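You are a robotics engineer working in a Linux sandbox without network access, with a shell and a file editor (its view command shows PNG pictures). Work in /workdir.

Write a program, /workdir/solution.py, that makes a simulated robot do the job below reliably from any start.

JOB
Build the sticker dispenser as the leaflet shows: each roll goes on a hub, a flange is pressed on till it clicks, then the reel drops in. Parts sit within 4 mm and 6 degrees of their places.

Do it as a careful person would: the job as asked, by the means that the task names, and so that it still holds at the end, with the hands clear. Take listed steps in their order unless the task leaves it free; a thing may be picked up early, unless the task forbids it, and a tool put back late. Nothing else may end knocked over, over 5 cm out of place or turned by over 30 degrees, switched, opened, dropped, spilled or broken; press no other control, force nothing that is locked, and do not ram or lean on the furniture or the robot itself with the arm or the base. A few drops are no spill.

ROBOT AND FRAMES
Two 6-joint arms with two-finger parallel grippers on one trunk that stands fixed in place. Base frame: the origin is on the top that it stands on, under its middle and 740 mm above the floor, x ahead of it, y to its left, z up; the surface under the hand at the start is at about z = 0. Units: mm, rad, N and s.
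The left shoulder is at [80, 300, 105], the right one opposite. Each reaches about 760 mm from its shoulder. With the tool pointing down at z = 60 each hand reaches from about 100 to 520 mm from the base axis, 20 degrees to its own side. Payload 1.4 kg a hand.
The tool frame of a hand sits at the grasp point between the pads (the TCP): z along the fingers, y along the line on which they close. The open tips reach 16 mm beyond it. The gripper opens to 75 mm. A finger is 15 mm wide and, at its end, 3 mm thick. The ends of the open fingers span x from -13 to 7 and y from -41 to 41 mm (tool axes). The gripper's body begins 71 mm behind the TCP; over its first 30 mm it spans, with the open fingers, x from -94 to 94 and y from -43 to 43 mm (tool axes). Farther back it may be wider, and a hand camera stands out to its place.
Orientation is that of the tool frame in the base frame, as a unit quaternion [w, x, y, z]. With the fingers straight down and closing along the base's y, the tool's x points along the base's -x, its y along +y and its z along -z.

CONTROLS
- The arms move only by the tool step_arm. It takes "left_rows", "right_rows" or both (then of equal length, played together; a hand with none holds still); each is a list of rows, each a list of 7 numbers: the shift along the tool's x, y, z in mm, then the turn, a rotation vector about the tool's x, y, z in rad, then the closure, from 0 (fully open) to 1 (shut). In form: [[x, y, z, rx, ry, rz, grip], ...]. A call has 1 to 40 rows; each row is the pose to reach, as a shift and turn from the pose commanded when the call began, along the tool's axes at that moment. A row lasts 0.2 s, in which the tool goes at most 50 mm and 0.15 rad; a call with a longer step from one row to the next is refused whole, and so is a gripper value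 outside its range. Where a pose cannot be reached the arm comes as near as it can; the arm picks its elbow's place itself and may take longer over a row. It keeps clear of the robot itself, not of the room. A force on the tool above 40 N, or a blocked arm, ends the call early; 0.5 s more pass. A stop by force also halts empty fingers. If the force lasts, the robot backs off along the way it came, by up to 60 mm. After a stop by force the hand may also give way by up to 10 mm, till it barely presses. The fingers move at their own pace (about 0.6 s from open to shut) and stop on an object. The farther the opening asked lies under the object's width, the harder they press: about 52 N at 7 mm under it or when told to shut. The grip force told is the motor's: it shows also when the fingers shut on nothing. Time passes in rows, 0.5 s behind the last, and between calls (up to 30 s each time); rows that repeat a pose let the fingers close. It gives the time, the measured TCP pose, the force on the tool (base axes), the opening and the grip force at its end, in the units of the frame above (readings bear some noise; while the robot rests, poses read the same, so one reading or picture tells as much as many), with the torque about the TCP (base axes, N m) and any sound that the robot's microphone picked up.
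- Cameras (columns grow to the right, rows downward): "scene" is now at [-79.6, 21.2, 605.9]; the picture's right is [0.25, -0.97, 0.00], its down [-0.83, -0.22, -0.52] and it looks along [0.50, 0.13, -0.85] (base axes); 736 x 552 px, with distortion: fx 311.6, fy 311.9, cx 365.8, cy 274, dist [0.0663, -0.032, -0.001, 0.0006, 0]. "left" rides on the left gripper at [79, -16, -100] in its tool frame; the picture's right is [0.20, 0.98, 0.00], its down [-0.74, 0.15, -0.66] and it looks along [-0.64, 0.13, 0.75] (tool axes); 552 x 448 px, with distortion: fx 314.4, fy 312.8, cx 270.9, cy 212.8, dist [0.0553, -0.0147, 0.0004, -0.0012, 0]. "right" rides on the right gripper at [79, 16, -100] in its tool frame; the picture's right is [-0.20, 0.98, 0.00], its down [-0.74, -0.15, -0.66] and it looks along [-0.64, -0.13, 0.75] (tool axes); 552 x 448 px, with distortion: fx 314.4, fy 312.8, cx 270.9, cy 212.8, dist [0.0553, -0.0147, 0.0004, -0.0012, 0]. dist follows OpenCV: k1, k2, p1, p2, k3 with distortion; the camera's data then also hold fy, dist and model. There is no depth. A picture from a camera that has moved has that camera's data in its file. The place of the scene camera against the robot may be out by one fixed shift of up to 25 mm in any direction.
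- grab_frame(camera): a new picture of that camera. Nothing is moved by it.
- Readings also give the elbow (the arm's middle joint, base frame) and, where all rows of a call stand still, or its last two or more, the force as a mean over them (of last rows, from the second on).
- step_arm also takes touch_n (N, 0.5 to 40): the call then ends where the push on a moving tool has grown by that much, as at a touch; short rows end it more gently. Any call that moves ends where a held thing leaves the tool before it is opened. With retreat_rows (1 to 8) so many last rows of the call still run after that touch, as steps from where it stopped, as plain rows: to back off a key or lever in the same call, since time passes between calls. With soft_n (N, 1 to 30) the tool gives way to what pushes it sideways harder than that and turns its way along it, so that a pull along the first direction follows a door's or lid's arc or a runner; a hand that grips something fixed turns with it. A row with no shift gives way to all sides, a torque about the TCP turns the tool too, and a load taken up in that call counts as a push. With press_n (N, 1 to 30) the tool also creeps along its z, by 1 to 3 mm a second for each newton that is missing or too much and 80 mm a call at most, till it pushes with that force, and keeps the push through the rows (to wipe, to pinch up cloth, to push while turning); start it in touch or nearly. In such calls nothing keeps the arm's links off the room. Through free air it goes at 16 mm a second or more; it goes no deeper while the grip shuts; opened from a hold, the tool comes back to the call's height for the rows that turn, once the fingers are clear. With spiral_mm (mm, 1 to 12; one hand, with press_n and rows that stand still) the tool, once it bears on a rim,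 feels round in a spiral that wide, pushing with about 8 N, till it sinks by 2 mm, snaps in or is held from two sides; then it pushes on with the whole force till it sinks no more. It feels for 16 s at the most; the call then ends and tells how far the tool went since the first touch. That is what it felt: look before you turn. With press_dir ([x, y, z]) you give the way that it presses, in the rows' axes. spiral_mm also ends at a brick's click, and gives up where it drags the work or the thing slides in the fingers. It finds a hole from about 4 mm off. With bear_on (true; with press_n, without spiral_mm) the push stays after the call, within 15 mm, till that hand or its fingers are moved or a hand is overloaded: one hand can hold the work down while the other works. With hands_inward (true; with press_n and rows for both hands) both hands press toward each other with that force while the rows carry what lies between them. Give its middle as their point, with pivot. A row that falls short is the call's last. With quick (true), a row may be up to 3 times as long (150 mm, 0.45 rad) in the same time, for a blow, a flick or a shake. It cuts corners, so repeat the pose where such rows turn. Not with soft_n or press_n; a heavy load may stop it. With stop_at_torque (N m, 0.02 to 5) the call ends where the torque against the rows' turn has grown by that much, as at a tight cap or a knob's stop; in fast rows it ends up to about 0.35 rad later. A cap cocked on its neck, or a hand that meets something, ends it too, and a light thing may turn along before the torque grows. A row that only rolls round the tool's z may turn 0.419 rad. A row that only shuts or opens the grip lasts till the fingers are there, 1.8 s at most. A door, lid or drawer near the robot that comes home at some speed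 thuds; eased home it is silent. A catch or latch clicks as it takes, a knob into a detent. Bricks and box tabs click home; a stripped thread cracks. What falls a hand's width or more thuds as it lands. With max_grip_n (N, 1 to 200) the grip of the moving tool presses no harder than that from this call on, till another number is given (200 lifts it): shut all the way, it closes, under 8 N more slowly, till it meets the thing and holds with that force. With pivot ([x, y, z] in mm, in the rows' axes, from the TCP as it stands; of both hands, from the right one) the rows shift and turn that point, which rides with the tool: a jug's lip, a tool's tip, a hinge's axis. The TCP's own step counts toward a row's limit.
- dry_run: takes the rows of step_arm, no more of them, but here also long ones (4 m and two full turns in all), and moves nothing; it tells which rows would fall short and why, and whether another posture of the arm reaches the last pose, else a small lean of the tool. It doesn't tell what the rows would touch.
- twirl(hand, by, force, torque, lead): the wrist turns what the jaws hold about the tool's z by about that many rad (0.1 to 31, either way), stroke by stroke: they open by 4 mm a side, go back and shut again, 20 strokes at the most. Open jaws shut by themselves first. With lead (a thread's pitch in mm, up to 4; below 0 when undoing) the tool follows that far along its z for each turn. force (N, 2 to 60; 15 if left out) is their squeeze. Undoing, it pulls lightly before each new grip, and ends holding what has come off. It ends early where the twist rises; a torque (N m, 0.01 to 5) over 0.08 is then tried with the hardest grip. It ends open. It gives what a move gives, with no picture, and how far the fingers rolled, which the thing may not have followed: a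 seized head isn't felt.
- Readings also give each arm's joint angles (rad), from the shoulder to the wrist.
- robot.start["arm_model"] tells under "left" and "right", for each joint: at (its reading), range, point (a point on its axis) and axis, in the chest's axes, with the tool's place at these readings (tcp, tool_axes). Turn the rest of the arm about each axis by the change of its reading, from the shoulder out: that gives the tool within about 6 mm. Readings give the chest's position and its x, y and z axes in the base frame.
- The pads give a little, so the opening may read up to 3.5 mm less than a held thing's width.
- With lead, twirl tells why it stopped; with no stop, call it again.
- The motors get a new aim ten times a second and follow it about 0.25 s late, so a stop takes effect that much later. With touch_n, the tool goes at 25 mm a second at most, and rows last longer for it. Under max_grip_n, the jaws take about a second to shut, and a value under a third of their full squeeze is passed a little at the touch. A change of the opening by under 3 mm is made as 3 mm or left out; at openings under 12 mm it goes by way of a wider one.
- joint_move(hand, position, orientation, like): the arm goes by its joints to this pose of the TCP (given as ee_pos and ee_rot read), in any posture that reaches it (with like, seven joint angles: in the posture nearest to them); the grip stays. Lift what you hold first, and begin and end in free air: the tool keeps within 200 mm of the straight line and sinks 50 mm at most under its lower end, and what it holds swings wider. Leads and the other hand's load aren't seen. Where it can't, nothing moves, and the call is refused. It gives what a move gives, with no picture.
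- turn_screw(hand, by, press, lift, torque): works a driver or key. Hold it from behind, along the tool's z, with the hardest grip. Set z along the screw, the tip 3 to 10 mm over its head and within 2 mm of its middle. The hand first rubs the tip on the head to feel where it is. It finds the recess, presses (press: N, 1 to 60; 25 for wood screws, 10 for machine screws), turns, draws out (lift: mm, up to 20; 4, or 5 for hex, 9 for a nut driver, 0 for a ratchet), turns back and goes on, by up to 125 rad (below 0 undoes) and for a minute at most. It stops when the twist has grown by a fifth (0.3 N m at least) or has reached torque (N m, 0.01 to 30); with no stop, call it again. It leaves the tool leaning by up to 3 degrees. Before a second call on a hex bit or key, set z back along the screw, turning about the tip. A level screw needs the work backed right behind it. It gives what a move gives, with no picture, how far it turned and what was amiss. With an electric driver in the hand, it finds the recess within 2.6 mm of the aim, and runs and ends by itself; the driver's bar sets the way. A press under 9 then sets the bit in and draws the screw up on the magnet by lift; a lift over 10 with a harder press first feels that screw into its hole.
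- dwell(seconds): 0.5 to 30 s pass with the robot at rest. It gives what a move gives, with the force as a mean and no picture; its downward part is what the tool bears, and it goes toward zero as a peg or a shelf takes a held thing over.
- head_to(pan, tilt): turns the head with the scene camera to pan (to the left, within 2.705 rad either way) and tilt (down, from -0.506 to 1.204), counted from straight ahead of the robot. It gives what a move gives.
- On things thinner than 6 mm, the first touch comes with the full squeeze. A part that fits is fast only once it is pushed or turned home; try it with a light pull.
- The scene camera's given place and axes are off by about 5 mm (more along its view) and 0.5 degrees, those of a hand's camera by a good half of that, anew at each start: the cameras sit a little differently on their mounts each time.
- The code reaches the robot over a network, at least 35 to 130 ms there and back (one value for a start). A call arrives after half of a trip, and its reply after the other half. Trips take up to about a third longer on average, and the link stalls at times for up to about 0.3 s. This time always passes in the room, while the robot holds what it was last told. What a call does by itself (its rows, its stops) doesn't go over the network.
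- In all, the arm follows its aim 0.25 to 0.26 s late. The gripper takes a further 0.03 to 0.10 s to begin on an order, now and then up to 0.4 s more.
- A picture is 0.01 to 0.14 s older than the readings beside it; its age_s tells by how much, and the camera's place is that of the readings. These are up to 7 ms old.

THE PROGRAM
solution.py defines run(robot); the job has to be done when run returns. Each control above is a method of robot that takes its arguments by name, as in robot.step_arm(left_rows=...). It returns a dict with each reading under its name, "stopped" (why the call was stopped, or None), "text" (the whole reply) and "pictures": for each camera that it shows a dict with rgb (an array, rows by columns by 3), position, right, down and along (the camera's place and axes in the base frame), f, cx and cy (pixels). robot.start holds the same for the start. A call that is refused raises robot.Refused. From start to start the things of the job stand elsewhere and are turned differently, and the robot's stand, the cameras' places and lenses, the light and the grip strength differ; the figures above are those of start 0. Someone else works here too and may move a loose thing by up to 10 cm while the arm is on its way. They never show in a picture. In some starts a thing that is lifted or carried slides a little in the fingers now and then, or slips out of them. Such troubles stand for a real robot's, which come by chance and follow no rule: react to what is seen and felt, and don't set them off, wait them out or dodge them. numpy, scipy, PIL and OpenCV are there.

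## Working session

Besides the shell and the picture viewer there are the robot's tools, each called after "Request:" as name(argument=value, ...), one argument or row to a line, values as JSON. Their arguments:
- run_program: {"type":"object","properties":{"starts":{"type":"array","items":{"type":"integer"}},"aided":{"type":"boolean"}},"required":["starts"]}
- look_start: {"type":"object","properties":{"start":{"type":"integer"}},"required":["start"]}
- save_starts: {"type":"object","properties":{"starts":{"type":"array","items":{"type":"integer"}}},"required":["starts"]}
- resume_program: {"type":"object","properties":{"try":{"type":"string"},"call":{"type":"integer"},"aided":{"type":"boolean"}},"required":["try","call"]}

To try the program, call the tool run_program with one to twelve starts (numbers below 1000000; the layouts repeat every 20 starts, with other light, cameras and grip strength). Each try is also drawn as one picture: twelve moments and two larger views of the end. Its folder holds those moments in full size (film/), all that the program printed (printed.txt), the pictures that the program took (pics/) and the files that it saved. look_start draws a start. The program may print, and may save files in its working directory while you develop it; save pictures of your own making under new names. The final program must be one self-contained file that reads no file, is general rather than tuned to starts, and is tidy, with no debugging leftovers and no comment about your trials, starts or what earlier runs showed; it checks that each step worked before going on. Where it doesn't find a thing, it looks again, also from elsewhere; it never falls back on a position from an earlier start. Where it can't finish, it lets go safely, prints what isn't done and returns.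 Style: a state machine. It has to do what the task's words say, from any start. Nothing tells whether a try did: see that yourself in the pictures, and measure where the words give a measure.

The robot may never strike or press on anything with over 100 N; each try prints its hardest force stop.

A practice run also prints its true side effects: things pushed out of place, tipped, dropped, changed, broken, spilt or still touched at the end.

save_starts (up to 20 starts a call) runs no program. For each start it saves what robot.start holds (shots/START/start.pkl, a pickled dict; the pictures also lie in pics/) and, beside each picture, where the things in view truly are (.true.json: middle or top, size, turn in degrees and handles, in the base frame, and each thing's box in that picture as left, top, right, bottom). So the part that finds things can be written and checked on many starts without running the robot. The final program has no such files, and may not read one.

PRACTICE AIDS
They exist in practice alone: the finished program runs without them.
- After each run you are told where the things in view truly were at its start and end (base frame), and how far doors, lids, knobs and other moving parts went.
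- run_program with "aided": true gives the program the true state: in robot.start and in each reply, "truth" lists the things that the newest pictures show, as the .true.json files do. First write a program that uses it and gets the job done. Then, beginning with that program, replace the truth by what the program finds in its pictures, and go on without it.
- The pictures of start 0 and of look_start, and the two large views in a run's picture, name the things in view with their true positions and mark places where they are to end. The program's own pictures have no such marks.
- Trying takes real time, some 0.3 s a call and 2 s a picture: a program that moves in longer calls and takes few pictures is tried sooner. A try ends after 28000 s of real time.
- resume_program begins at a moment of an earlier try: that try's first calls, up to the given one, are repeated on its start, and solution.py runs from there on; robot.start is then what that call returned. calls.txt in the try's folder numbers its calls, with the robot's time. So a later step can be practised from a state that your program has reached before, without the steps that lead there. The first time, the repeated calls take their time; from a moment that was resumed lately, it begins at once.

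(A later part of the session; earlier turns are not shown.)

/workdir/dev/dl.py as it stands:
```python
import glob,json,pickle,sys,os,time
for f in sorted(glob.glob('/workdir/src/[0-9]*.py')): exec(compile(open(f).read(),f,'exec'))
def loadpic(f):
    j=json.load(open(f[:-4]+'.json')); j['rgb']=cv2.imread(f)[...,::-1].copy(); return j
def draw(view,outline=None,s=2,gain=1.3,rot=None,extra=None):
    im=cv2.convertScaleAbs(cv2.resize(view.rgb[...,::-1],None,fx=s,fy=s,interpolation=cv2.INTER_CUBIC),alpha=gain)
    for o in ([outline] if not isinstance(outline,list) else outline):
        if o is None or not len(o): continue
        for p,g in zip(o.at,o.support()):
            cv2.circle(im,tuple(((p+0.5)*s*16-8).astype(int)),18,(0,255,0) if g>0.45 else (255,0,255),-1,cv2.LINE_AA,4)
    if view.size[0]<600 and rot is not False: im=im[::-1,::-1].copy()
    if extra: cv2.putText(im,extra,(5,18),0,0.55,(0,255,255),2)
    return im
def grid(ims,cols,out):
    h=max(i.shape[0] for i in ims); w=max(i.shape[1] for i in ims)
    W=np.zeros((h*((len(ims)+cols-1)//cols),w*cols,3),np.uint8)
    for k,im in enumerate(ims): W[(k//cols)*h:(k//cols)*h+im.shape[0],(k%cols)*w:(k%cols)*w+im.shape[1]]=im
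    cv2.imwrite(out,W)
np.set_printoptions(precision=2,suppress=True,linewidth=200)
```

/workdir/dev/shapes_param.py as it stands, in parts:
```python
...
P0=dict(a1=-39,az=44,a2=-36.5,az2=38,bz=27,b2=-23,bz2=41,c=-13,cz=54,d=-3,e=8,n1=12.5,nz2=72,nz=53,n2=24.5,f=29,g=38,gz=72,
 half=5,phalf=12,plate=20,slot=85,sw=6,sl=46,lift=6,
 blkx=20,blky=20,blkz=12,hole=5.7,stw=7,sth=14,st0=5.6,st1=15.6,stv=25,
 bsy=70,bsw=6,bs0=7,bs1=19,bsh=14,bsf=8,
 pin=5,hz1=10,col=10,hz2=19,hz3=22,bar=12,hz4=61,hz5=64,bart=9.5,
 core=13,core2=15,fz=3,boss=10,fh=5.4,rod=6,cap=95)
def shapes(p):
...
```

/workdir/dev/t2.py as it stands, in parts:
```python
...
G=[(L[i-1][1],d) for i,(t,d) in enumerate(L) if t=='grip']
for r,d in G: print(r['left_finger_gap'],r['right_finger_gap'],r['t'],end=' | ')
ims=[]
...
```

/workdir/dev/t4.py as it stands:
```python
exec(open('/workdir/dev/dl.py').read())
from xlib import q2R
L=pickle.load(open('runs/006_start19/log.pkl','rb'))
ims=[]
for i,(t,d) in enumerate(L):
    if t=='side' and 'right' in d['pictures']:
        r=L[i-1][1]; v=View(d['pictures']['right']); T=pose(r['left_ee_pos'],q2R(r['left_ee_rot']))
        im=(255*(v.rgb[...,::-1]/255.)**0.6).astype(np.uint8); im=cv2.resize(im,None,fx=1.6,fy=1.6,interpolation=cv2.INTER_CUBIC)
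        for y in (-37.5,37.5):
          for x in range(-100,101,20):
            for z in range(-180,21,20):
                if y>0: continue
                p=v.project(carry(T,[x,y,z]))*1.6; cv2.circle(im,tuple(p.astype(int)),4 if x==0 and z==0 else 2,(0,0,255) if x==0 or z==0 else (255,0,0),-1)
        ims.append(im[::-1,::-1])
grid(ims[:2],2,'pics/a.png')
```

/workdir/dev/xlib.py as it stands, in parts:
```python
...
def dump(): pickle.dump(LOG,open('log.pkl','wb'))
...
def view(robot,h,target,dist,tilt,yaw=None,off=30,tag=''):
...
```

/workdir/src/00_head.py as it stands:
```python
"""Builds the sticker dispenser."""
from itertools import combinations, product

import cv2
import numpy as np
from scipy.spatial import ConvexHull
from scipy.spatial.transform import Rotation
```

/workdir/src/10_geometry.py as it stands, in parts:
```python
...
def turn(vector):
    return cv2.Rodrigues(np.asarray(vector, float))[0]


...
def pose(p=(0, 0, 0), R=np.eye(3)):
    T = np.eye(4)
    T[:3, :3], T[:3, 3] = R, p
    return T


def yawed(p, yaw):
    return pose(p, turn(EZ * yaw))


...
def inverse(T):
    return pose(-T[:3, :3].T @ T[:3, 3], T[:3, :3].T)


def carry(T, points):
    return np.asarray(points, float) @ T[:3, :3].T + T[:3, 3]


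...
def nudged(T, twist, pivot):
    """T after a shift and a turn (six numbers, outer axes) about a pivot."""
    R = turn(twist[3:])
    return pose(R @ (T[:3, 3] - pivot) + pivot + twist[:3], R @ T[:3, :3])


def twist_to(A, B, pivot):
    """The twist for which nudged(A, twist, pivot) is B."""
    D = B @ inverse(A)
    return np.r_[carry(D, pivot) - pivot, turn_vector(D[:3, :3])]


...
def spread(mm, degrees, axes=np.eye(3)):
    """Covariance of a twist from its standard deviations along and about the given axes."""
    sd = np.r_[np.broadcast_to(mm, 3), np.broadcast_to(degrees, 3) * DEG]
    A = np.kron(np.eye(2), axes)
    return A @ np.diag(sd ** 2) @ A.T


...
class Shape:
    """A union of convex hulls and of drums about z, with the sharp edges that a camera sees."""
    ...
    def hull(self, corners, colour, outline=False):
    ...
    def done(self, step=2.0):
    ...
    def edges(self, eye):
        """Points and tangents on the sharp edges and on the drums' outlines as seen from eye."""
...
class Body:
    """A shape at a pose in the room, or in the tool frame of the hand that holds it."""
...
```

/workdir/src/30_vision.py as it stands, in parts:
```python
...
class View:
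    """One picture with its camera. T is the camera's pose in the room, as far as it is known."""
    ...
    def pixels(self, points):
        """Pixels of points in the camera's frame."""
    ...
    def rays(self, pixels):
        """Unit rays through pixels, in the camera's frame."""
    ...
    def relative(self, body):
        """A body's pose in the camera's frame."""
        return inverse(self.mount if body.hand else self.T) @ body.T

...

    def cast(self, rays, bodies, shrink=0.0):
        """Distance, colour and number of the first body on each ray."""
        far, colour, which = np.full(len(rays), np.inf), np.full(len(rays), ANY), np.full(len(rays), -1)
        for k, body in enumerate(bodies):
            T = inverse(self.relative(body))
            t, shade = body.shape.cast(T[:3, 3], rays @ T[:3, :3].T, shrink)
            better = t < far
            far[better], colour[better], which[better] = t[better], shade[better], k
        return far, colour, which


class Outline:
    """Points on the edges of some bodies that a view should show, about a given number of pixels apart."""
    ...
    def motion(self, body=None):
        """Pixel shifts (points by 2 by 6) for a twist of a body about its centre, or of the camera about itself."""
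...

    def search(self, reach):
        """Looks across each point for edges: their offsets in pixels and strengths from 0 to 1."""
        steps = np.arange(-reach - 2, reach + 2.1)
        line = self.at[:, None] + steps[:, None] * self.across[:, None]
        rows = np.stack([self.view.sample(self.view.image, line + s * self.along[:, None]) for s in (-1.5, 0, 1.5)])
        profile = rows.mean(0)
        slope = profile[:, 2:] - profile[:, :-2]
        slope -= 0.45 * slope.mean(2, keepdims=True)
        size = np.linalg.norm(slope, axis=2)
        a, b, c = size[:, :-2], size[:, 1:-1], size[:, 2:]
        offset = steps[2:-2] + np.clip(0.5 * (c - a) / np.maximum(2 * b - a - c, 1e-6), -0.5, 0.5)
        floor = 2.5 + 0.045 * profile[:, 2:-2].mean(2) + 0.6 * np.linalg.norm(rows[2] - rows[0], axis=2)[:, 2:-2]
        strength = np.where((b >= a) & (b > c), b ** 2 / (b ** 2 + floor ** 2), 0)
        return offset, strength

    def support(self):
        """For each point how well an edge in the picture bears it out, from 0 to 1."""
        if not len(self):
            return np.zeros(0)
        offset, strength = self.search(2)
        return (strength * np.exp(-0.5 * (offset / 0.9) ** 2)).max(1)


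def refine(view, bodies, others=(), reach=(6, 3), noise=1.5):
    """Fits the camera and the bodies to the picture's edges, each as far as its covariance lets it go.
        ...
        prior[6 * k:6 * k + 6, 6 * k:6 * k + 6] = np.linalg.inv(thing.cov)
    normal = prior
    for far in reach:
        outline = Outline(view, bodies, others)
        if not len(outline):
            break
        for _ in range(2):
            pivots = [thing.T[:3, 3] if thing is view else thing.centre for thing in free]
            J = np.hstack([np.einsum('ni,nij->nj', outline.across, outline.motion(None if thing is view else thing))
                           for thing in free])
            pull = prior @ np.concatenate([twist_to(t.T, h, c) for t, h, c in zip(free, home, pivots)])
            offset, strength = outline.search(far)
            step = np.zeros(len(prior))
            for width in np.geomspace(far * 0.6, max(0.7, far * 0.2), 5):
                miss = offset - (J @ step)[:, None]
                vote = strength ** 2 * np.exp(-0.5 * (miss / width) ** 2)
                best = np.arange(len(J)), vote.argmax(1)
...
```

View /workdir/pics/a.png

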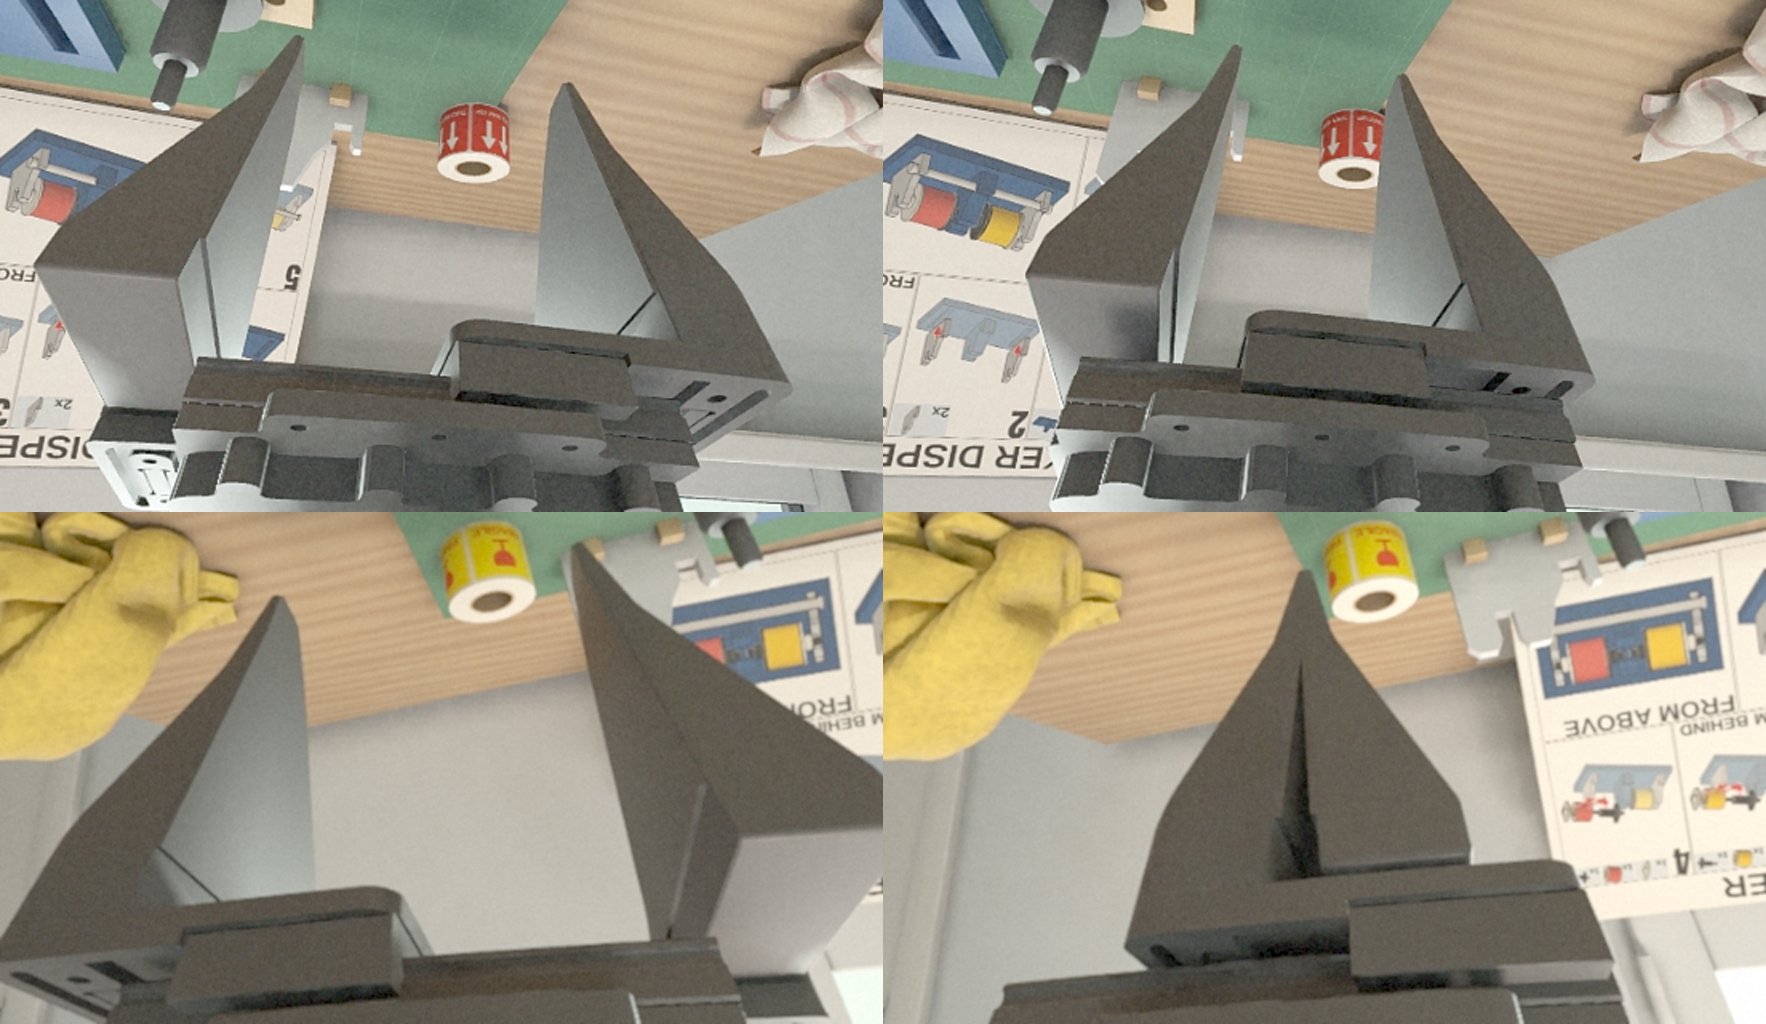

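```bash
cd /workdir && python3 dev/t4.py
```

```text
(no output)
```

View /workdir/pics/a.png

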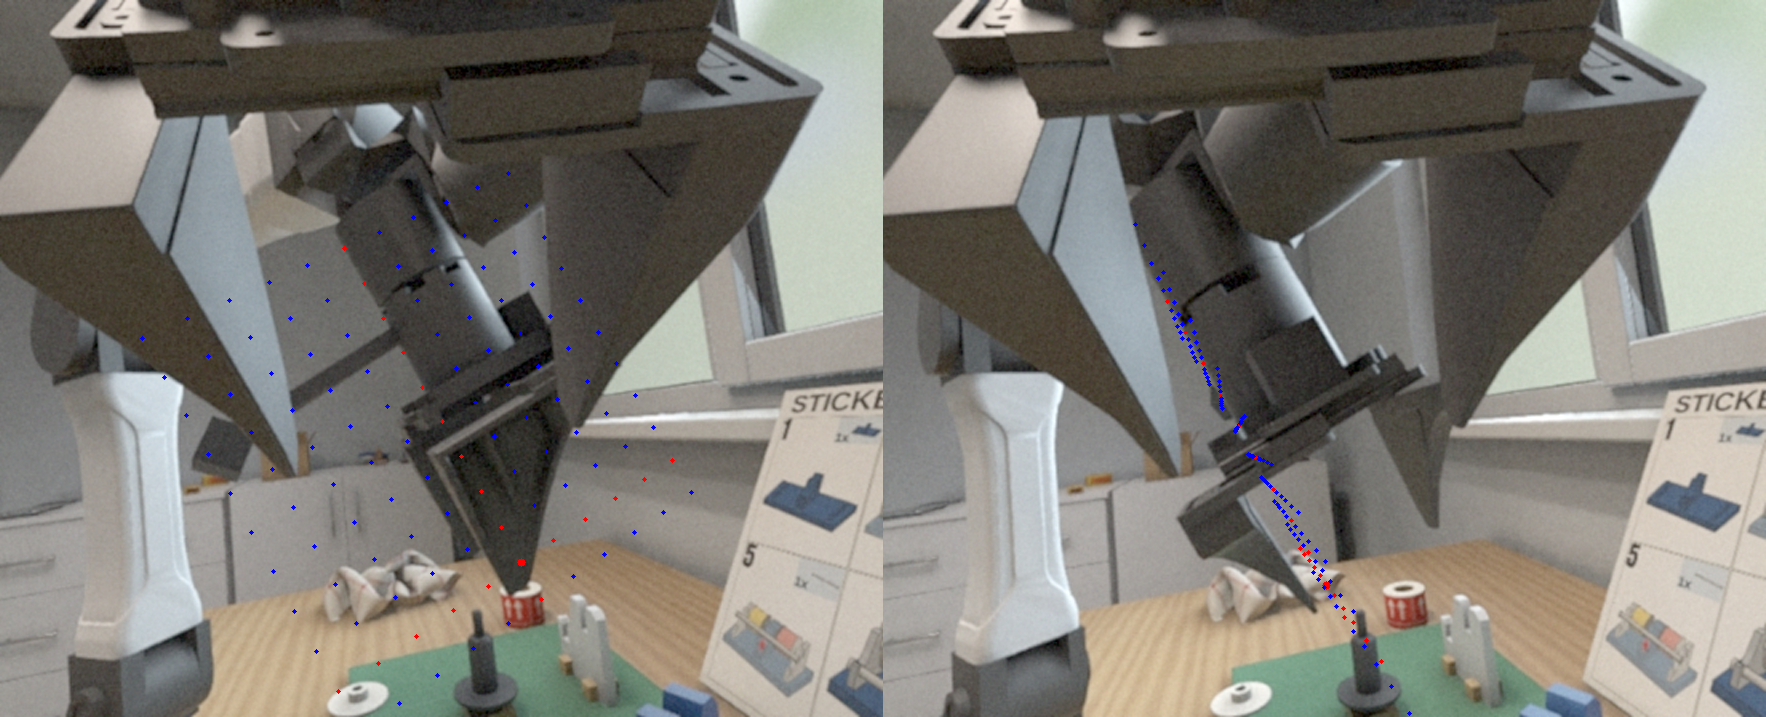

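```bash
cd /workdir && cat > dev/ba.py <<'EOF'
from scipy.spatial import cKDTree
def q2R(q): return Rotation.from_quat([q[1],q[2],q[3],q[0]]).as_matrix()
def shape_rows(view,o,base,pert,keyof,eps):
    """d(offset)/d(param) for each outline point"""
    J=np.zeros((len(o),len(pert)))
    for k,b in enumerate(o.bodies):
        m=o.owner==k
        if not m.any(): continue
        T=view.relative(b); eye=inverse(T)[:3,3]; key=keyof(b)
        P=base[key].edges(eye)[0]; idx=cKDTree(P).query(o.points[m])[1]
        for j,S in enumerate(pert):
            Q=S[key].edges(eye)[0]
            if len(Q)!=len(P): continue
            d=Q[idx]-P[idx]
            if np.abs(d).max()==0: continue
            J[m,j]=((view.pixels(carry(T,o.points[m]+d))-o.at[m])*o.across[m]).sum(1)/eps
    return J
def matches(o,reach,width):
    off,st=o.search(reach); vote=st**2*np.exp(-0.5*(off/width)**2); best=np.arange(len(o)),vote.argmax(1)
    return off[best],vote[best]/(vote.sum(1)+0.15)
EOF
cat > dev/fing.py <<'EOF'
exec(open('/workdir/dev/dl.py').read()); exec(open('/workdir/dev/ba.py').read())
F0=dict(xf=5,xb=5,zt=16.01,yt=0,yo=2.1,yk=6.1,zk=-2,yw=24.1,zw=-45,zi=-10,yp=2.6,zp=-45,xr=-3,xr1=-12,zr1=8,xr2=-41,yr2=1.5,trav=1.0,asym=0)
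def finger(p,s,gap):
    g=type('P',(),p); X=lambda z: g.xf+(g.xb-g.xf)*(16-z)/61
    o=gap/2*g.trav
    M=lambda x,y,z:(x,s*(y+o)+g.asym*gap/75,z)
    tip=M(X(16),g.yt,g.zt);tipo=M(X(16),g.yo,g.zt);k=M(X(g.zk),g.yk,g.zk);w=M(X(g.zw),g.yw,g.zw);i=M(X(g.zi),g.yt,g.zi);pp=M(X(g.zp),g.yp,g.zp)
    r0=M(g.xr,g.yt,g.zt);r1=M(g.xr1,g.yt,g.zr1);r2=M(g.xr2,g.yr2,-40)
    S=Shape(); S.lines+=[(tip,tipo),(tipo,k),(k,w),(tip,i),(i,pp),(tip,r0),(r0,r1),(r1,r2)]
    S.hull([tip,tipo,k,i,r0,r1,M(g.xr,g.yo,g.zt)],BLACK).hull([k,w,i,pp,r1,r2,M(g.xr2,g.yw,-45)],BLACK)
    return S
def fingers(p,gap):
    a,b=finger(p,1,gap),finger(p,-1,gap); a.lines+=b.lines; a.hulls+=b.hulls; return a.done(1.0)
V=[]
def add(pic,r,h,grp):
    v=View(pic,h); T=pose(r[h+'_ee_pos'],q2R(r[h+'_ee_rot'])); M=inverse(T)@v.T
    if grp not in MT: MT[grp]=[M,M.copy()]
    V.append((v,r[h+'_finger_gap'],grp))
MT={}
for s in (19,11,17):
    L=pickle.load(open(f'runs/005_start{s}/log.pkl','rb'))
    for i,(t,d) in enumerate(L):
        if t=='grip':
            h=list(d['pictures'])[0]
            if L[i-1][1][h+'_finger_gap']>10: add(d['pictures'][h],L[i-1][1],h,(s,h))
for s in range(20):
    d=pickle.load(open(f'shots/{s}/start.pkl','rb'))
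    for h in ('left','right'): add(d['pictures'][h],d,h,(s,h))
p=dict(F0); names=[k for k in p]; G=list(MT); eps=1e-3
for it,(reach,width) in enumerate([(14,7),(12,6),(10,4),(8,3),(6,2.5),(5,2),(4,1.5),(4,1.2),(3,1),(3,1),(3,1)]):
    n=len(names); N=np.zeros((n+6*len(G),)*2); B=np.zeros(len(N)); cache={}; sup=[]; outs=[]
    for v,gap,grp in V:
        gap=round(gap*2)/2
        if gap not in cache: cache[gap]=({'f':fingers(p,gap)},[{'f':fingers({**p,k:p[k]+eps},gap)} for k in names])
        base,pert=cache[gap]; b=Body('f',base['f'],np.eye(4)); v.T=MT[grp][1]
        o=Outline(v,[b]); off,w=matches(o,reach,width); sup.append(o.support().mean()); outs.append(o)
        J=np.c_[shape_rows(v,o,base,pert,lambda b:'f',eps),np.einsum('ni,nij->nj',o.across,o.motion())]
        ix=np.r_[np.arange(n),n+6*G.index(grp)+np.arange(6)]; w=w/(2*width)**2
        N[np.ix_(ix,ix)]+=(J.T*w)@J; B[ix]+=J.T@(w*off)
    Pi=np.linalg.inv(spread(1.8,0.2))
    for k,g in enumerate(G):
        sl=slice(n+6*k,n+6*k+6); N[sl,sl]+=Pi; B[sl]+=Pi@twist_to(MT[g][1],MT[g][0],MT[g][1][:3,3])
    N[:n,:n]+=np.diag([1/0.02**2 if k=='trav' else 1/2**2 for k in names])
    st=np.linalg.solve(N,B)
    for k,d in zip(names,st): p[k]+=d
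    for k,g in enumerate(G): MT[g][1]=nudged(MT[g][1],st[n+6*k:n+6*k+6],MT[g][1][:3,3])
    print(it,np.mean(sup).round(2),np.min(sup).round(2))
print({k:round(float(x),2) for k,x in p.items()})
for h in ('left','right'):
  for j in (0,1):
    A=np.array([MT[g][j][:3,3] for g in G if g[1]==h]); print(h,['given','fit'][j],A.mean(0),A.std(0))
print('fit-given sd',np.std([twist_to(MT[g][0],MT[g][1],MT[g][0][:3,3])*[1,1,1,57.3,57.3,57.3] for g in G],0))
grid([draw(V[k][0],outs[k],1.0,1.8) for k in (0,3,7,15,32,45)],3,'pics/a.png')
EOF
python3 dev/fing.py
```

```text
0 0.14 0.04
1 0.4 0.06
2 0.53 0.19
3 0.63 0.31
4 0.71 0.48
5 0.74 0.57
6 0.77 0.67
7 0.78 0.69
8 0.79 0.69
9 0.79 0.7
10 0.79 0.7
{'xf': 9.74, 'xb': 10.08, 'zt': 8.53, 'yt': 0.04, 'yo': 2.59, 'yk': 7.09, 'zk': -17.15, 'yw': 19.43, 'zw': -46.96, 'zi': -4.7, 'yp': 2.47, 'zp': -45.01, 'xr': -0.57, 'xr1': -12.22, 'zr1': -4.35, 'xr2': -44.24, 'yr2': 2.18, 'trav': 0.94, 'asym': -0.01}
left given [ 78.54 -16.4  -99.65] [0.4  0.2  0.49]
left fit [  78.67  -15.98 -100.12] [2.11 0.98 2.31]
right given [  78.59   16.35 -100.93] [0.41 0.25 0.45]
right fit [  78.39   15.44 -100.37] [2.96 1.67 3.29]
fit-given sd [2.72 1.56 3.13 0.1  0.05 0.07]
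```

View /workdir/pics/a.png

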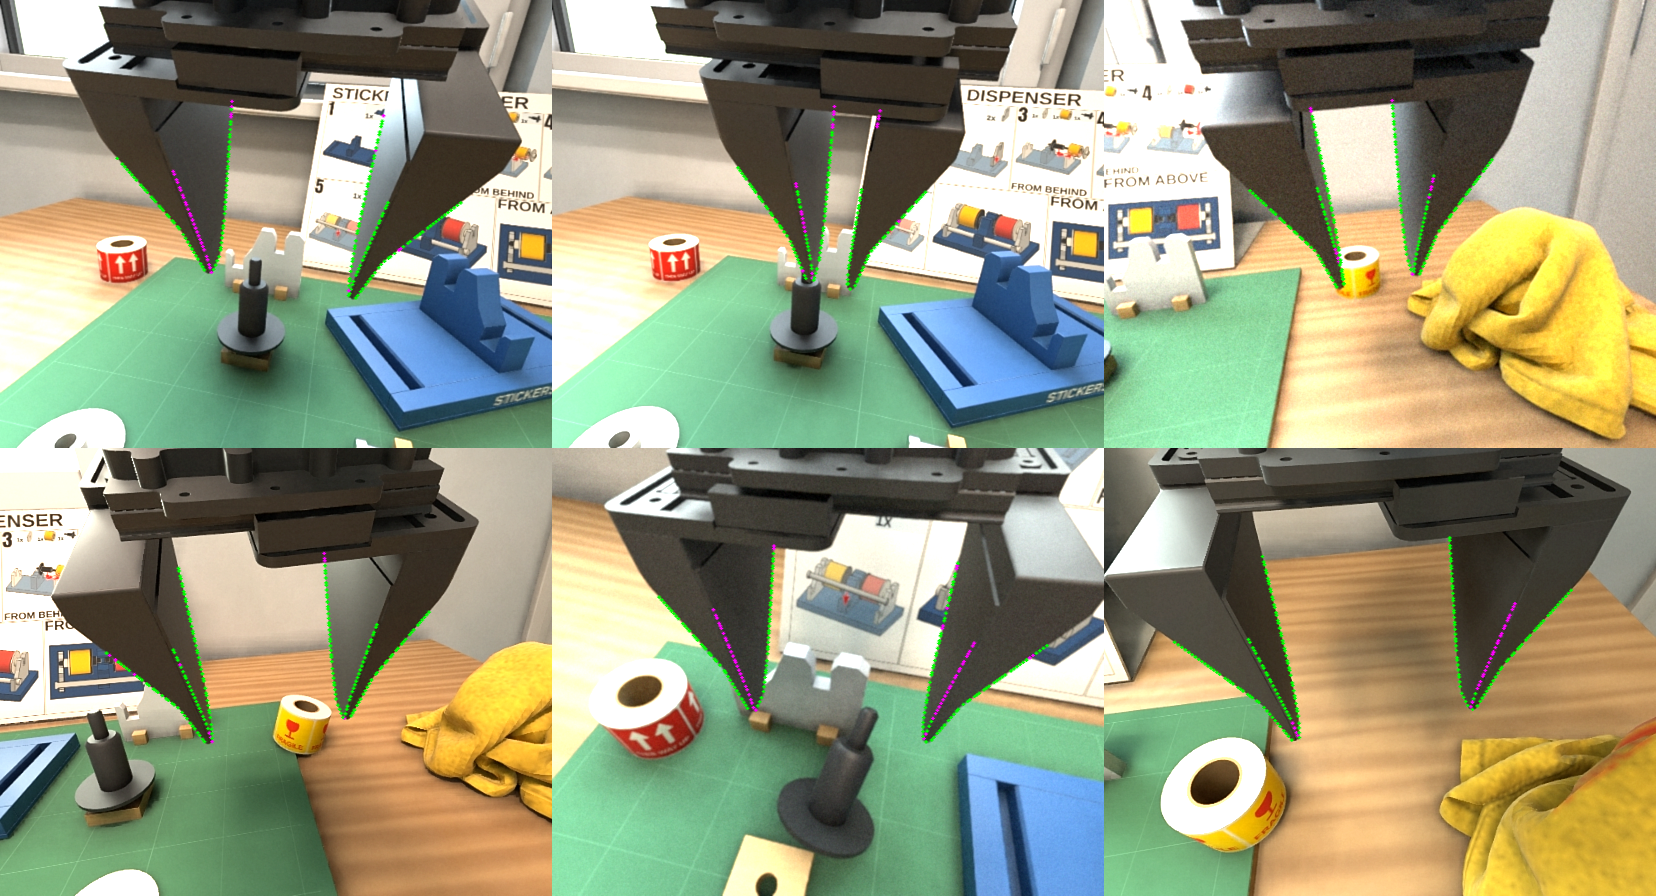

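```bash
cd /workdir && python3 - <<'EOF'
s=open('dev/fing.py').read()
s=s.replace("F0=dict(xf=5,xb=5,zt=16.01,yt=0,yo=2.1,yk=6.1,zk=-2,yw=24.1,zw=-45,zi=-10,yp=2.6,zp=-45,xr=-3,xr1=-12,zr1=8,xr2=-41,yr2=1.5,trav=1.0,asym=0)",
"F0=dict(xf=5.3,xb=5.6,zt=15.5,yt=0,yo=2.7,yk=7.5,zk=-11.8,yw=20.7,zw=-43.5,zi=-1,yp=2.6,zp=-45,xr=-5.6,xr1=-18,zr1=1.8,xr2=-49,yr2=2.3,zl=-53,zc=-55.5,xrail=-3,zrail=-68,yw2=21.5)")
s=s.replace("o=gap/2*g.trav","o=gap/2").replace("+g.asym*gap/75","")
s=s.replace("def finger(p,s,gap):","def finger(p,s,gap,side):")
s=s.replace("    S.hull([tip","    if s==side: S.lines+=[(M(X(g.zl),4,g.zl),M(X(g.zl),19,g.zl))]\n    else: S.lines+=[(M(X(g.zc),-28,g.zc),M(X(g.zc),-3,g.zc))]\n    S.hull([tip")
s=s.replace("def fingers(p,gap):\n    a,b=finger(p,1,gap),finger(p,-1,gap);","def fingers(p,gap,side):\n    a,b=finger(p,1,gap,side),finger(p,-1,gap,side)\n    if gap>60: a.lines+=[((p['xrail'],side*4,p['zrail']),(p['xrail'],side*34,p['zrail']))]\n    pass;")
s=s.replace("r2=M(g.xr2,g.yr2,-40)","r2=M(g.xr2,g.yr2,-40); r3=np.array(r1)*0.25+np.array(r2)*0.75").replace("(r1,r2)]","(r1,r3)]")
s=s.replace("if gap not in cache: cache[gap]=({'f':fingers(p,gap)},[{'f':fingers({**p,k:p[k]+eps},gap)} for k in names])","side=1 if grp[1]=='right' else -1\n        if (gap,side) not in cache: cache[gap,side]=({'f':fingers(p,gap,side)},[{'f':fingers({**p,k:p[k]+eps},gap,side)} for k in names])").replace("base,pert=cache[gap]","base,pert=cache[gap,side]")
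s=s.replace("spread(1.8,0.2)","spread(2.7,0.3)").replace("[(14,7),","[(20,10),(18,9),(14,7),").replace("(3,1),(3,1)]","(3,1),(3,1),(3,1),(3,1),(3,1)]").replace("print(it,np.mean(sup).round(2),np.min(sup).round(2))","print(np.mean(sup).round(2),np.min(sup).round(2),end='|')")
s+="\npickle.dump(MT,open('dev/mounts.pkl','wb'))\n"
open('dev/fing.py','w').write(s)
EOF
python3 dev/fing.py
```

```text
0.15 0.02|0.31 0.08|0.38 0.09|0.45 0.09|0.54 0.11|0.61 0.18|0.68 0.24|0.72 0.31|0.75 0.36|0.76 0.39|0.76 0.4|0.77 0.4|0.77 0.4|0.78 0.41|0.78 0.41|0.78 0.42|{'xf': 5.32, 'xb': 5.68, 'zt': 15.52, 'yt': 0.04, 'yo': 2.75, 'yk': 7.55, 'zk': -11.77, 'yw': 20.68, 'zw': -43.52, 'zi': 1.66, 'yp': 2.83, 'zp': -44.99, 'xr': -5.69, 'xr1': -18.15, 'zr1': 1.7, 'xr2': -55.9, 'yr2': 2.6, 'zl': -61.86, 'zc': -63.51, 'xrail': -1.87, 'zrail': -69.98, 'yw2': 21.5}
left given [ 78.54 -16.4  -99.65] [0.4  0.2  0.49]
left fit [  78.75  -16.96 -100.03] [2.25 1.02 2.63]
right given [  78.59   16.35 -100.93] [0.41 0.25 0.45]
right fit [  78.38   16.42 -100.56] [3.23 1.81 3.67]
fit-given sd [2.94 1.53 3.46 0.14 0.12 0.11]
```

View /workdir/pics/a.png

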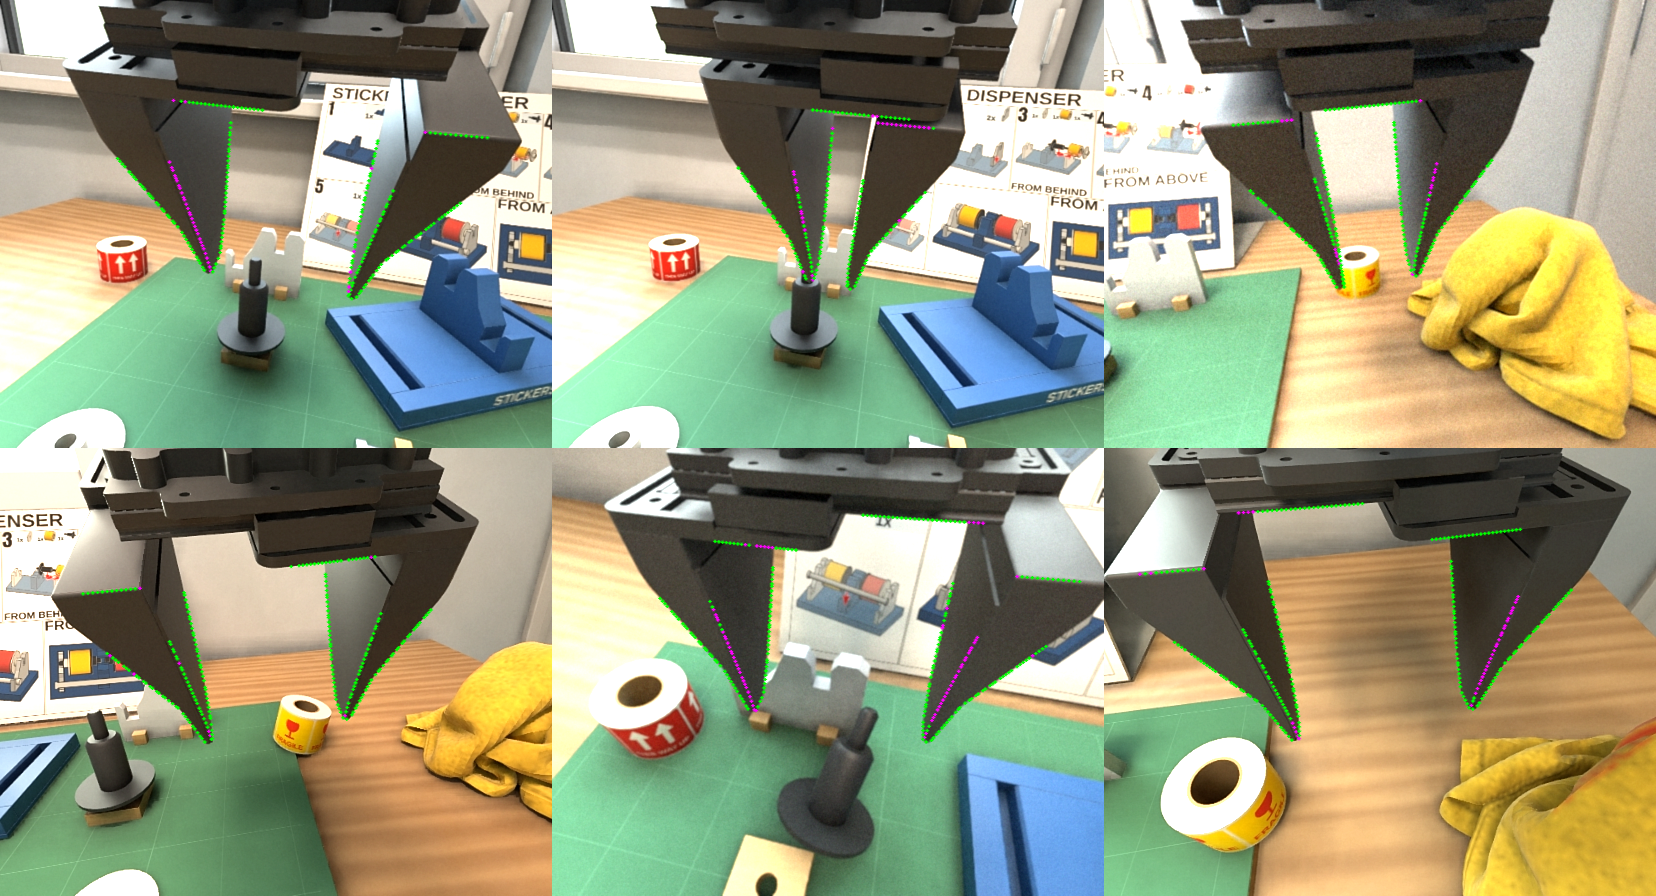

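```bash
cd /workdir && cat > src/25_gripper.py <<'EOF'
# ---------------------------------------------------------------- the gripper

SIDE = {'left': 1.0, 'right': -1.0}
OPEN = 75.0
TIP = 15.5


@lru_cache(maxsize=64)
def gripper_shape(hand, gap):
    """Fingers and rail in the tool frame. The finger on the camera's side has a long bracket."""
    shape, near = Shape(), -SIDE[hand]
    for s in (1, -1):
        def at(*points):
            return [(x, s * (y + gap / 2), z) for x, y, z in points]
        tip, nail, knuckle, root = at((5.3, 0, TIP), (5.3, 2.75, TIP), (5.5, 7.55, -11.8), (5.7, 20.7, -43.5))
        pad, heel, corner, back = at((5.4, 0, 1.7), (5.7, 2.8, -45), (-5.7, 0, TIP), (-18.15, 0, 1.7))
        rear = at((-46.5, 1.95, -29.6))[0]
        shape.lines += [(tip, nail), (nail, knuckle), (knuckle, root), (tip, pad), (pad, heel),
                        (tip, corner), (corner, back), (back, rear)]
        shape.hull([tip, nail, knuckle, pad, corner, back] + at((-5.7, 2.75, TIP), (-30, 7.5, -11.8)), BLACK)
        shape.hull([knuckle, root, pad, heel, back] + at((-30, 7.5, -11.8), (-56, 2.6, -40), (-56, 20, -43.5)), BLACK)
        shape.hull(at(*product((5.7, -56), (3, 21), (-43.5, -61.9))), BLACK)
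        if s == near:
            shape.lines.append(at((5.7, 4, -61.9), (5.7, 19, -61.9)))
            shape.hull(at(*product((-40, -88), (-36, 22), (-63.5, -71))), BLACK)
        else:
            shape.lines.append(at((5.7, -28, -63.5), (5.7, -3, -63.5)))
            shape.hull(at(*product((5.7, -40), (-36, 22), (-63.5, -71))), BLACK)
    if gap > 60:
        shape.lines.append(((-1.9, near * 4, -70), (-1.9, near * 34, -70)))
    return shape.box((-88, -1.9), (-45, 45), (-92, -70.1), BLACK, False).done(1.0)


def gripper_body(hand, gap):
    body = Body('gripper', gripper_shape(hand, round(gap * 2) / 2), np.eye(4))
    body.hand = hand
    return body
EOF
sed -i 's/^from itertools/from functools import lru_cache\nfrom itertools/' src/00_head.py
python3 - <<'EOF'
s=open('/workdir/src/30_vision.py').read()
s=s.replace('''    def cast(self, rays, bodies, shrink=0.0):''','''    def hide(self, corners, margin=3):
        """Takes what lies behind these points (camera frame) out of account."""
        corners = corners[corners[:, 2] > 15]
        if len(corners) > 2:
            outline = cv2.convexHull(np.clip(self.pixels(corners), -3000, 3000).round().astype(np.int32))
            cv2.fillConvexPoly(self.hidden, outline, 1)
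            cv2.polylines(self.hidden, [outline], True, 1, 2 * margin + 1)

    @cached_property
    def edge_maps(self):
        """How much each pixel looks like an edge, for eight directions."""
        gx, gy = cv2.Sobel(self.image, -1, 1, 0) / 4, cv2.Sobel(self.image, -1, 0, 1) / 4
        gx, gy = gx - 0.45 * gx.mean(2, keepdims=True), gy - 0.45 * gy.mean(2, keepdims=True)
        xx, xy, yy = (cv2.GaussianBlur((a * b).sum(2), (0, 0), 0.8) for a, b in ((gx, gx), (gx, gy), (gy, gy)))
        scale = (xx + yy) + (4 + 0.06 * cv2.blur(self.image.mean(2), (5, 5))) ** 2
        maps = []
        for a in np.arange(8) * np.pi / 4:
            m = np.maximum(((xx - yy) * np.float32(np.cos(a)) + 2 * xy * np.float32(np.sin(a))) / scale, 0) ** 2
            m = cv2.GaussianBlur(m, (0, 0), 1.0)
            maps.append(m - 0.7 * cv2.blur(m, (15, 15)))
        return np.array(maps)

    def cast(self, rays, bodies, shrink=0.0):''')
s=s.replace('''    def search(self, reach):''','''    def flanks(self, away=2.5):
        """The pixels on both sides of each point, the colours due there and the numbers of the bodies met."""
        pixels = np.vstack([self.at + away * self.across, self.at - away * self.across])
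        _, colour, which = self.view.cast(self.view.rays(pixels), self.solids)
        return pixels, colour, which

    def search(self, reach):''')
s+='''

def candidates(view, thing, bodies, others=(), count=3, pace=3.0, sigmas=2.6):
    """The poses of thing (a body or the view) within its covariance that agree best with the picture."""
    outline = Outline(view, bodies, others, spacing=5.0)
    if len(outline) < 8:
        return [thing.T]
    root = np.linalg.cholesky(thing.cov)
    moves = outline.motion(None if thing is view else thing) @ root
    power, ways = np.linalg.eigh(np.einsum('nij,nik->jk', moves, moves) / len(outline))
    extent = np.sqrt(np.maximum(power, 1e-9)) * sigmas
    while np.prod(2 * (extent / pace + 0.4).astype(int) + 1) > 60000:
        pace *= 1.15
    grid = np.array(np.meshgrid(*[np.arange(-int(e / pace + 0.4), int(e / pace + 0.4) + 1) * pace / e * sigmas
                                  for e in extent])).reshape(6, -1).T
    grid = grid[(grid ** 2).sum(1) < (1.25 * sigmas) ** 2].astype(np.float32)
    some = np.unique(np.linspace(0, len(outline) - 1, 260).astype(int))
    moves = (moves @ ways)[some].astype(np.float32)
    direction = np.round(np.arctan2(*outline.across.T[::-1]) / (np.pi / 8)).astype(int) % 8
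    pixels, colour, _ = outline.flanks(1 + pace / 2)
    both = np.r_[some, some + len(outline)]
    layers = np.concatenate([view.edge_maps, 0.3 * view.colour_maps])
    if not bodies[0].hand:
        layers = layers * (view.hidden == 0)
    layers = np.array([cv2.GaussianBlur(np.pad(m, 1), (0, 0), pace / 4) for m in layers])
    layers[:, [0, -1]] = layers[:, :, [0, -1]] = 0
    layer = np.r_[direction[some], 8 + colour[both]] * layers[0].size
    start = (np.vstack([outline.at[some], pixels[both]]) + 1.5).astype(np.float32)
    score = -0.002 * len(some) * (grid ** 2).sum(1)
    for k in range(0, len(grid), 2000):
        x, y = (np.clip(start[:, i] + np.tile(grid[k:k + 2000] @ moves[:, i].T, 3), 0, view.size[i] + 1).astype(np.int32)
                for i in (0, 1))
        score[k:k + 2000] += layers.ravel()[layer + y * layers.shape[2] + x].sum(1)
    found, pivot = [], thing.T[:3, 3] if thing is view else thing.centre
    while len(found) < count and np.isfinite(score.max()):
        best = grid[score.argmax()]
        found.append(nudged(thing.T, root @ ways @ best, pivot))
        score[np.linalg.norm((grid - best) * extent / sigmas, axis=1) < 1.9 * pace] = -np.inf
    return found
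'''
open('/workdir/src/30_vision.py','w').write(s)
s=open('/workdir/src/00_head.py').read().replace('import lru_cache','import cached_property, lru_cache');open('/workdir/src/00_head.py','w').write(s)
EOF
cat > dev/boot.py <<'EOF'
exec(open('/workdir/dev/dl.py').read()); exec(open('/workdir/dev/ba.py').read()); exec(open('/workdir/dev/shapes_param.py').read())
View.colour_maps=property(lambda s: np.zeros((8,)+s.hidden.shape,np.float32))
S=shapes(P0)
def from_truth(truth,S,tilted=False):
    B=[]
    for t in truth:
        n=t['name']; c=np.array(t['centre']); b=None
        if n=='green work board': b=Body('board',S['board'],pose((c[0],c[1],9)))
        elif n=='dispenser base': b=Body('base',S['base'],yawed((c[0],c[1],9),t['yaw']*DEG)); b.cov=spread((.3,.3,.01),(.01,.01,.3))
        elif n=='side cheek': b=Body('cheek',S['cheek'],yawed((c[0],c[1],9),np.pi)); b.cov=spread((.1,.1,.01),(.01,.05,.05))
        elif n=='peel bar': b=Body('bar',S['bar'],pose(c,turn(EX*np.pi/2))); b.cov=spread(.3,.05)
        elif t.get('tilt')==0 and n!='sticker dispenser leaflet':
            k={'reel hub':'hub','reel flange':'flange','red sticker roll':'red','yellow sticker roll':'yellow'}[n]
            b=Body(k,S[k],pose((c[0],c[1],t['foot_top_z'][0]))); b.cov=spread((.3,.3,.02),.01)
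        if b: b.home=b.T; B.append(b)
    return B
def fixed(B):
    out=[]
    for b in B: c=Body(b.name,b.shape,b.T); out.append(c)
    return out
def set_gripper(v,h,gap,M):
    v.mount=M; g=gripper_body(h,gap)
    for hl in g.shape.hulls: v.hide(carry(inverse(M),hl[2]))
    return g
if __name__=='__main__':
  D=[]
  for s in (19,11,17):
    L=pickle.load(open(f'runs/005_start{s}/log.pkl','rb')); B=from_truth(L[0][1]['truth'],S); F=fixed(B)
    MT=pickle.load(open('dev/mounts.pkl','rb')); res=[]
    for i,(t,d) in enumerate(L):
        if t not in ('view','up'): continue
        h=list(d['pictures'])[0]; r=L[i-1][1]; v=View(d['pictures'][h],h); M=MT[s,h][1]; g=set_gripper(v,h,75,M)
        Tread=v.T@inverse(MT[s,h][0]); v.T=Tread@M; v.home=v.T; v.cov=spread(6,3); t0=time.time()
        best=None
        for T in candidates(v,v,F,[g],count=4):
            v.T=T; o,c=refine(v,F,[g],reach=(8,4,3)); sc=o.support().sum()-0.2*len(o)
            if best is None or sc>best[0]: best=(sc,v.T,o.support().mean(),len(o))
        v.T=best[1]; res.append('%.2f'%best[2])
        D.append(dict(s=s,h=h,i=i,T=v.T,M=M,Tread=Tread,q=np.array(r[h+'_joint angles'])[[0,1,3,4,5,6]],sup=best[2],pic=d['pictures'][h],truth=L[0][1]['truth']))
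    print(s,*res,time.time()-t0)
  pickle.dump(D,open('dev/views.pkl','wb'))
EOF
python3 dev/boot.py
```

```text
19 0.58 0.58 0.62 0.69 0.57 0.57 0.66 0.61 0.56 0.60 0.52 0.61 0.62 0.61 0.61 0.56 0.61 0.56 0.62 0.62 0.62 0.59 0.56 0.66 0.51 0.58 0.55 0.57 0.59 0.53 0.58 0.56 0.58 0.56 0.54 0.53 0.56 0.56 0.58 0.55 0.56 0.51 0.61 0.62 0.51 0.58 0.39538097381591797
11 0.60 0.62 0.52 0.62 0.59 0.60 0.49 0.58 0.60 0.60 0.60 0.58 0.58 0.56 0.53 0.56 0.63 0.63 0.64 0.59 0.58 0.60 0.60 0.67 0.60 0.61 0.60 0.59 0.63 0.58 0.61 0.61 0.60 0.56 0.61 0.63 0.64 0.59 0.57 0.64 0.61 0.59 0.59 0.52 0.60 0.66 0.6398398876190186
17 0.66 0.65 0.58 0.63 0.59 0.62 0.58 0.57 0.57 0.60 0.62 0.68 0.58 0.58 0.56 0.54 0.59 0.57 0.64 0.56 0.54 0.56 0.58 0.60 0.53 0.55 0.59 0.55 0.62 0.53 0.60 0.58 0.61 0.52 0.56 0.58 0.61 0.57 0.50 0.58 0.57 0.54 0.53 0.53 0.56 0.60 0.6038846969604492
```

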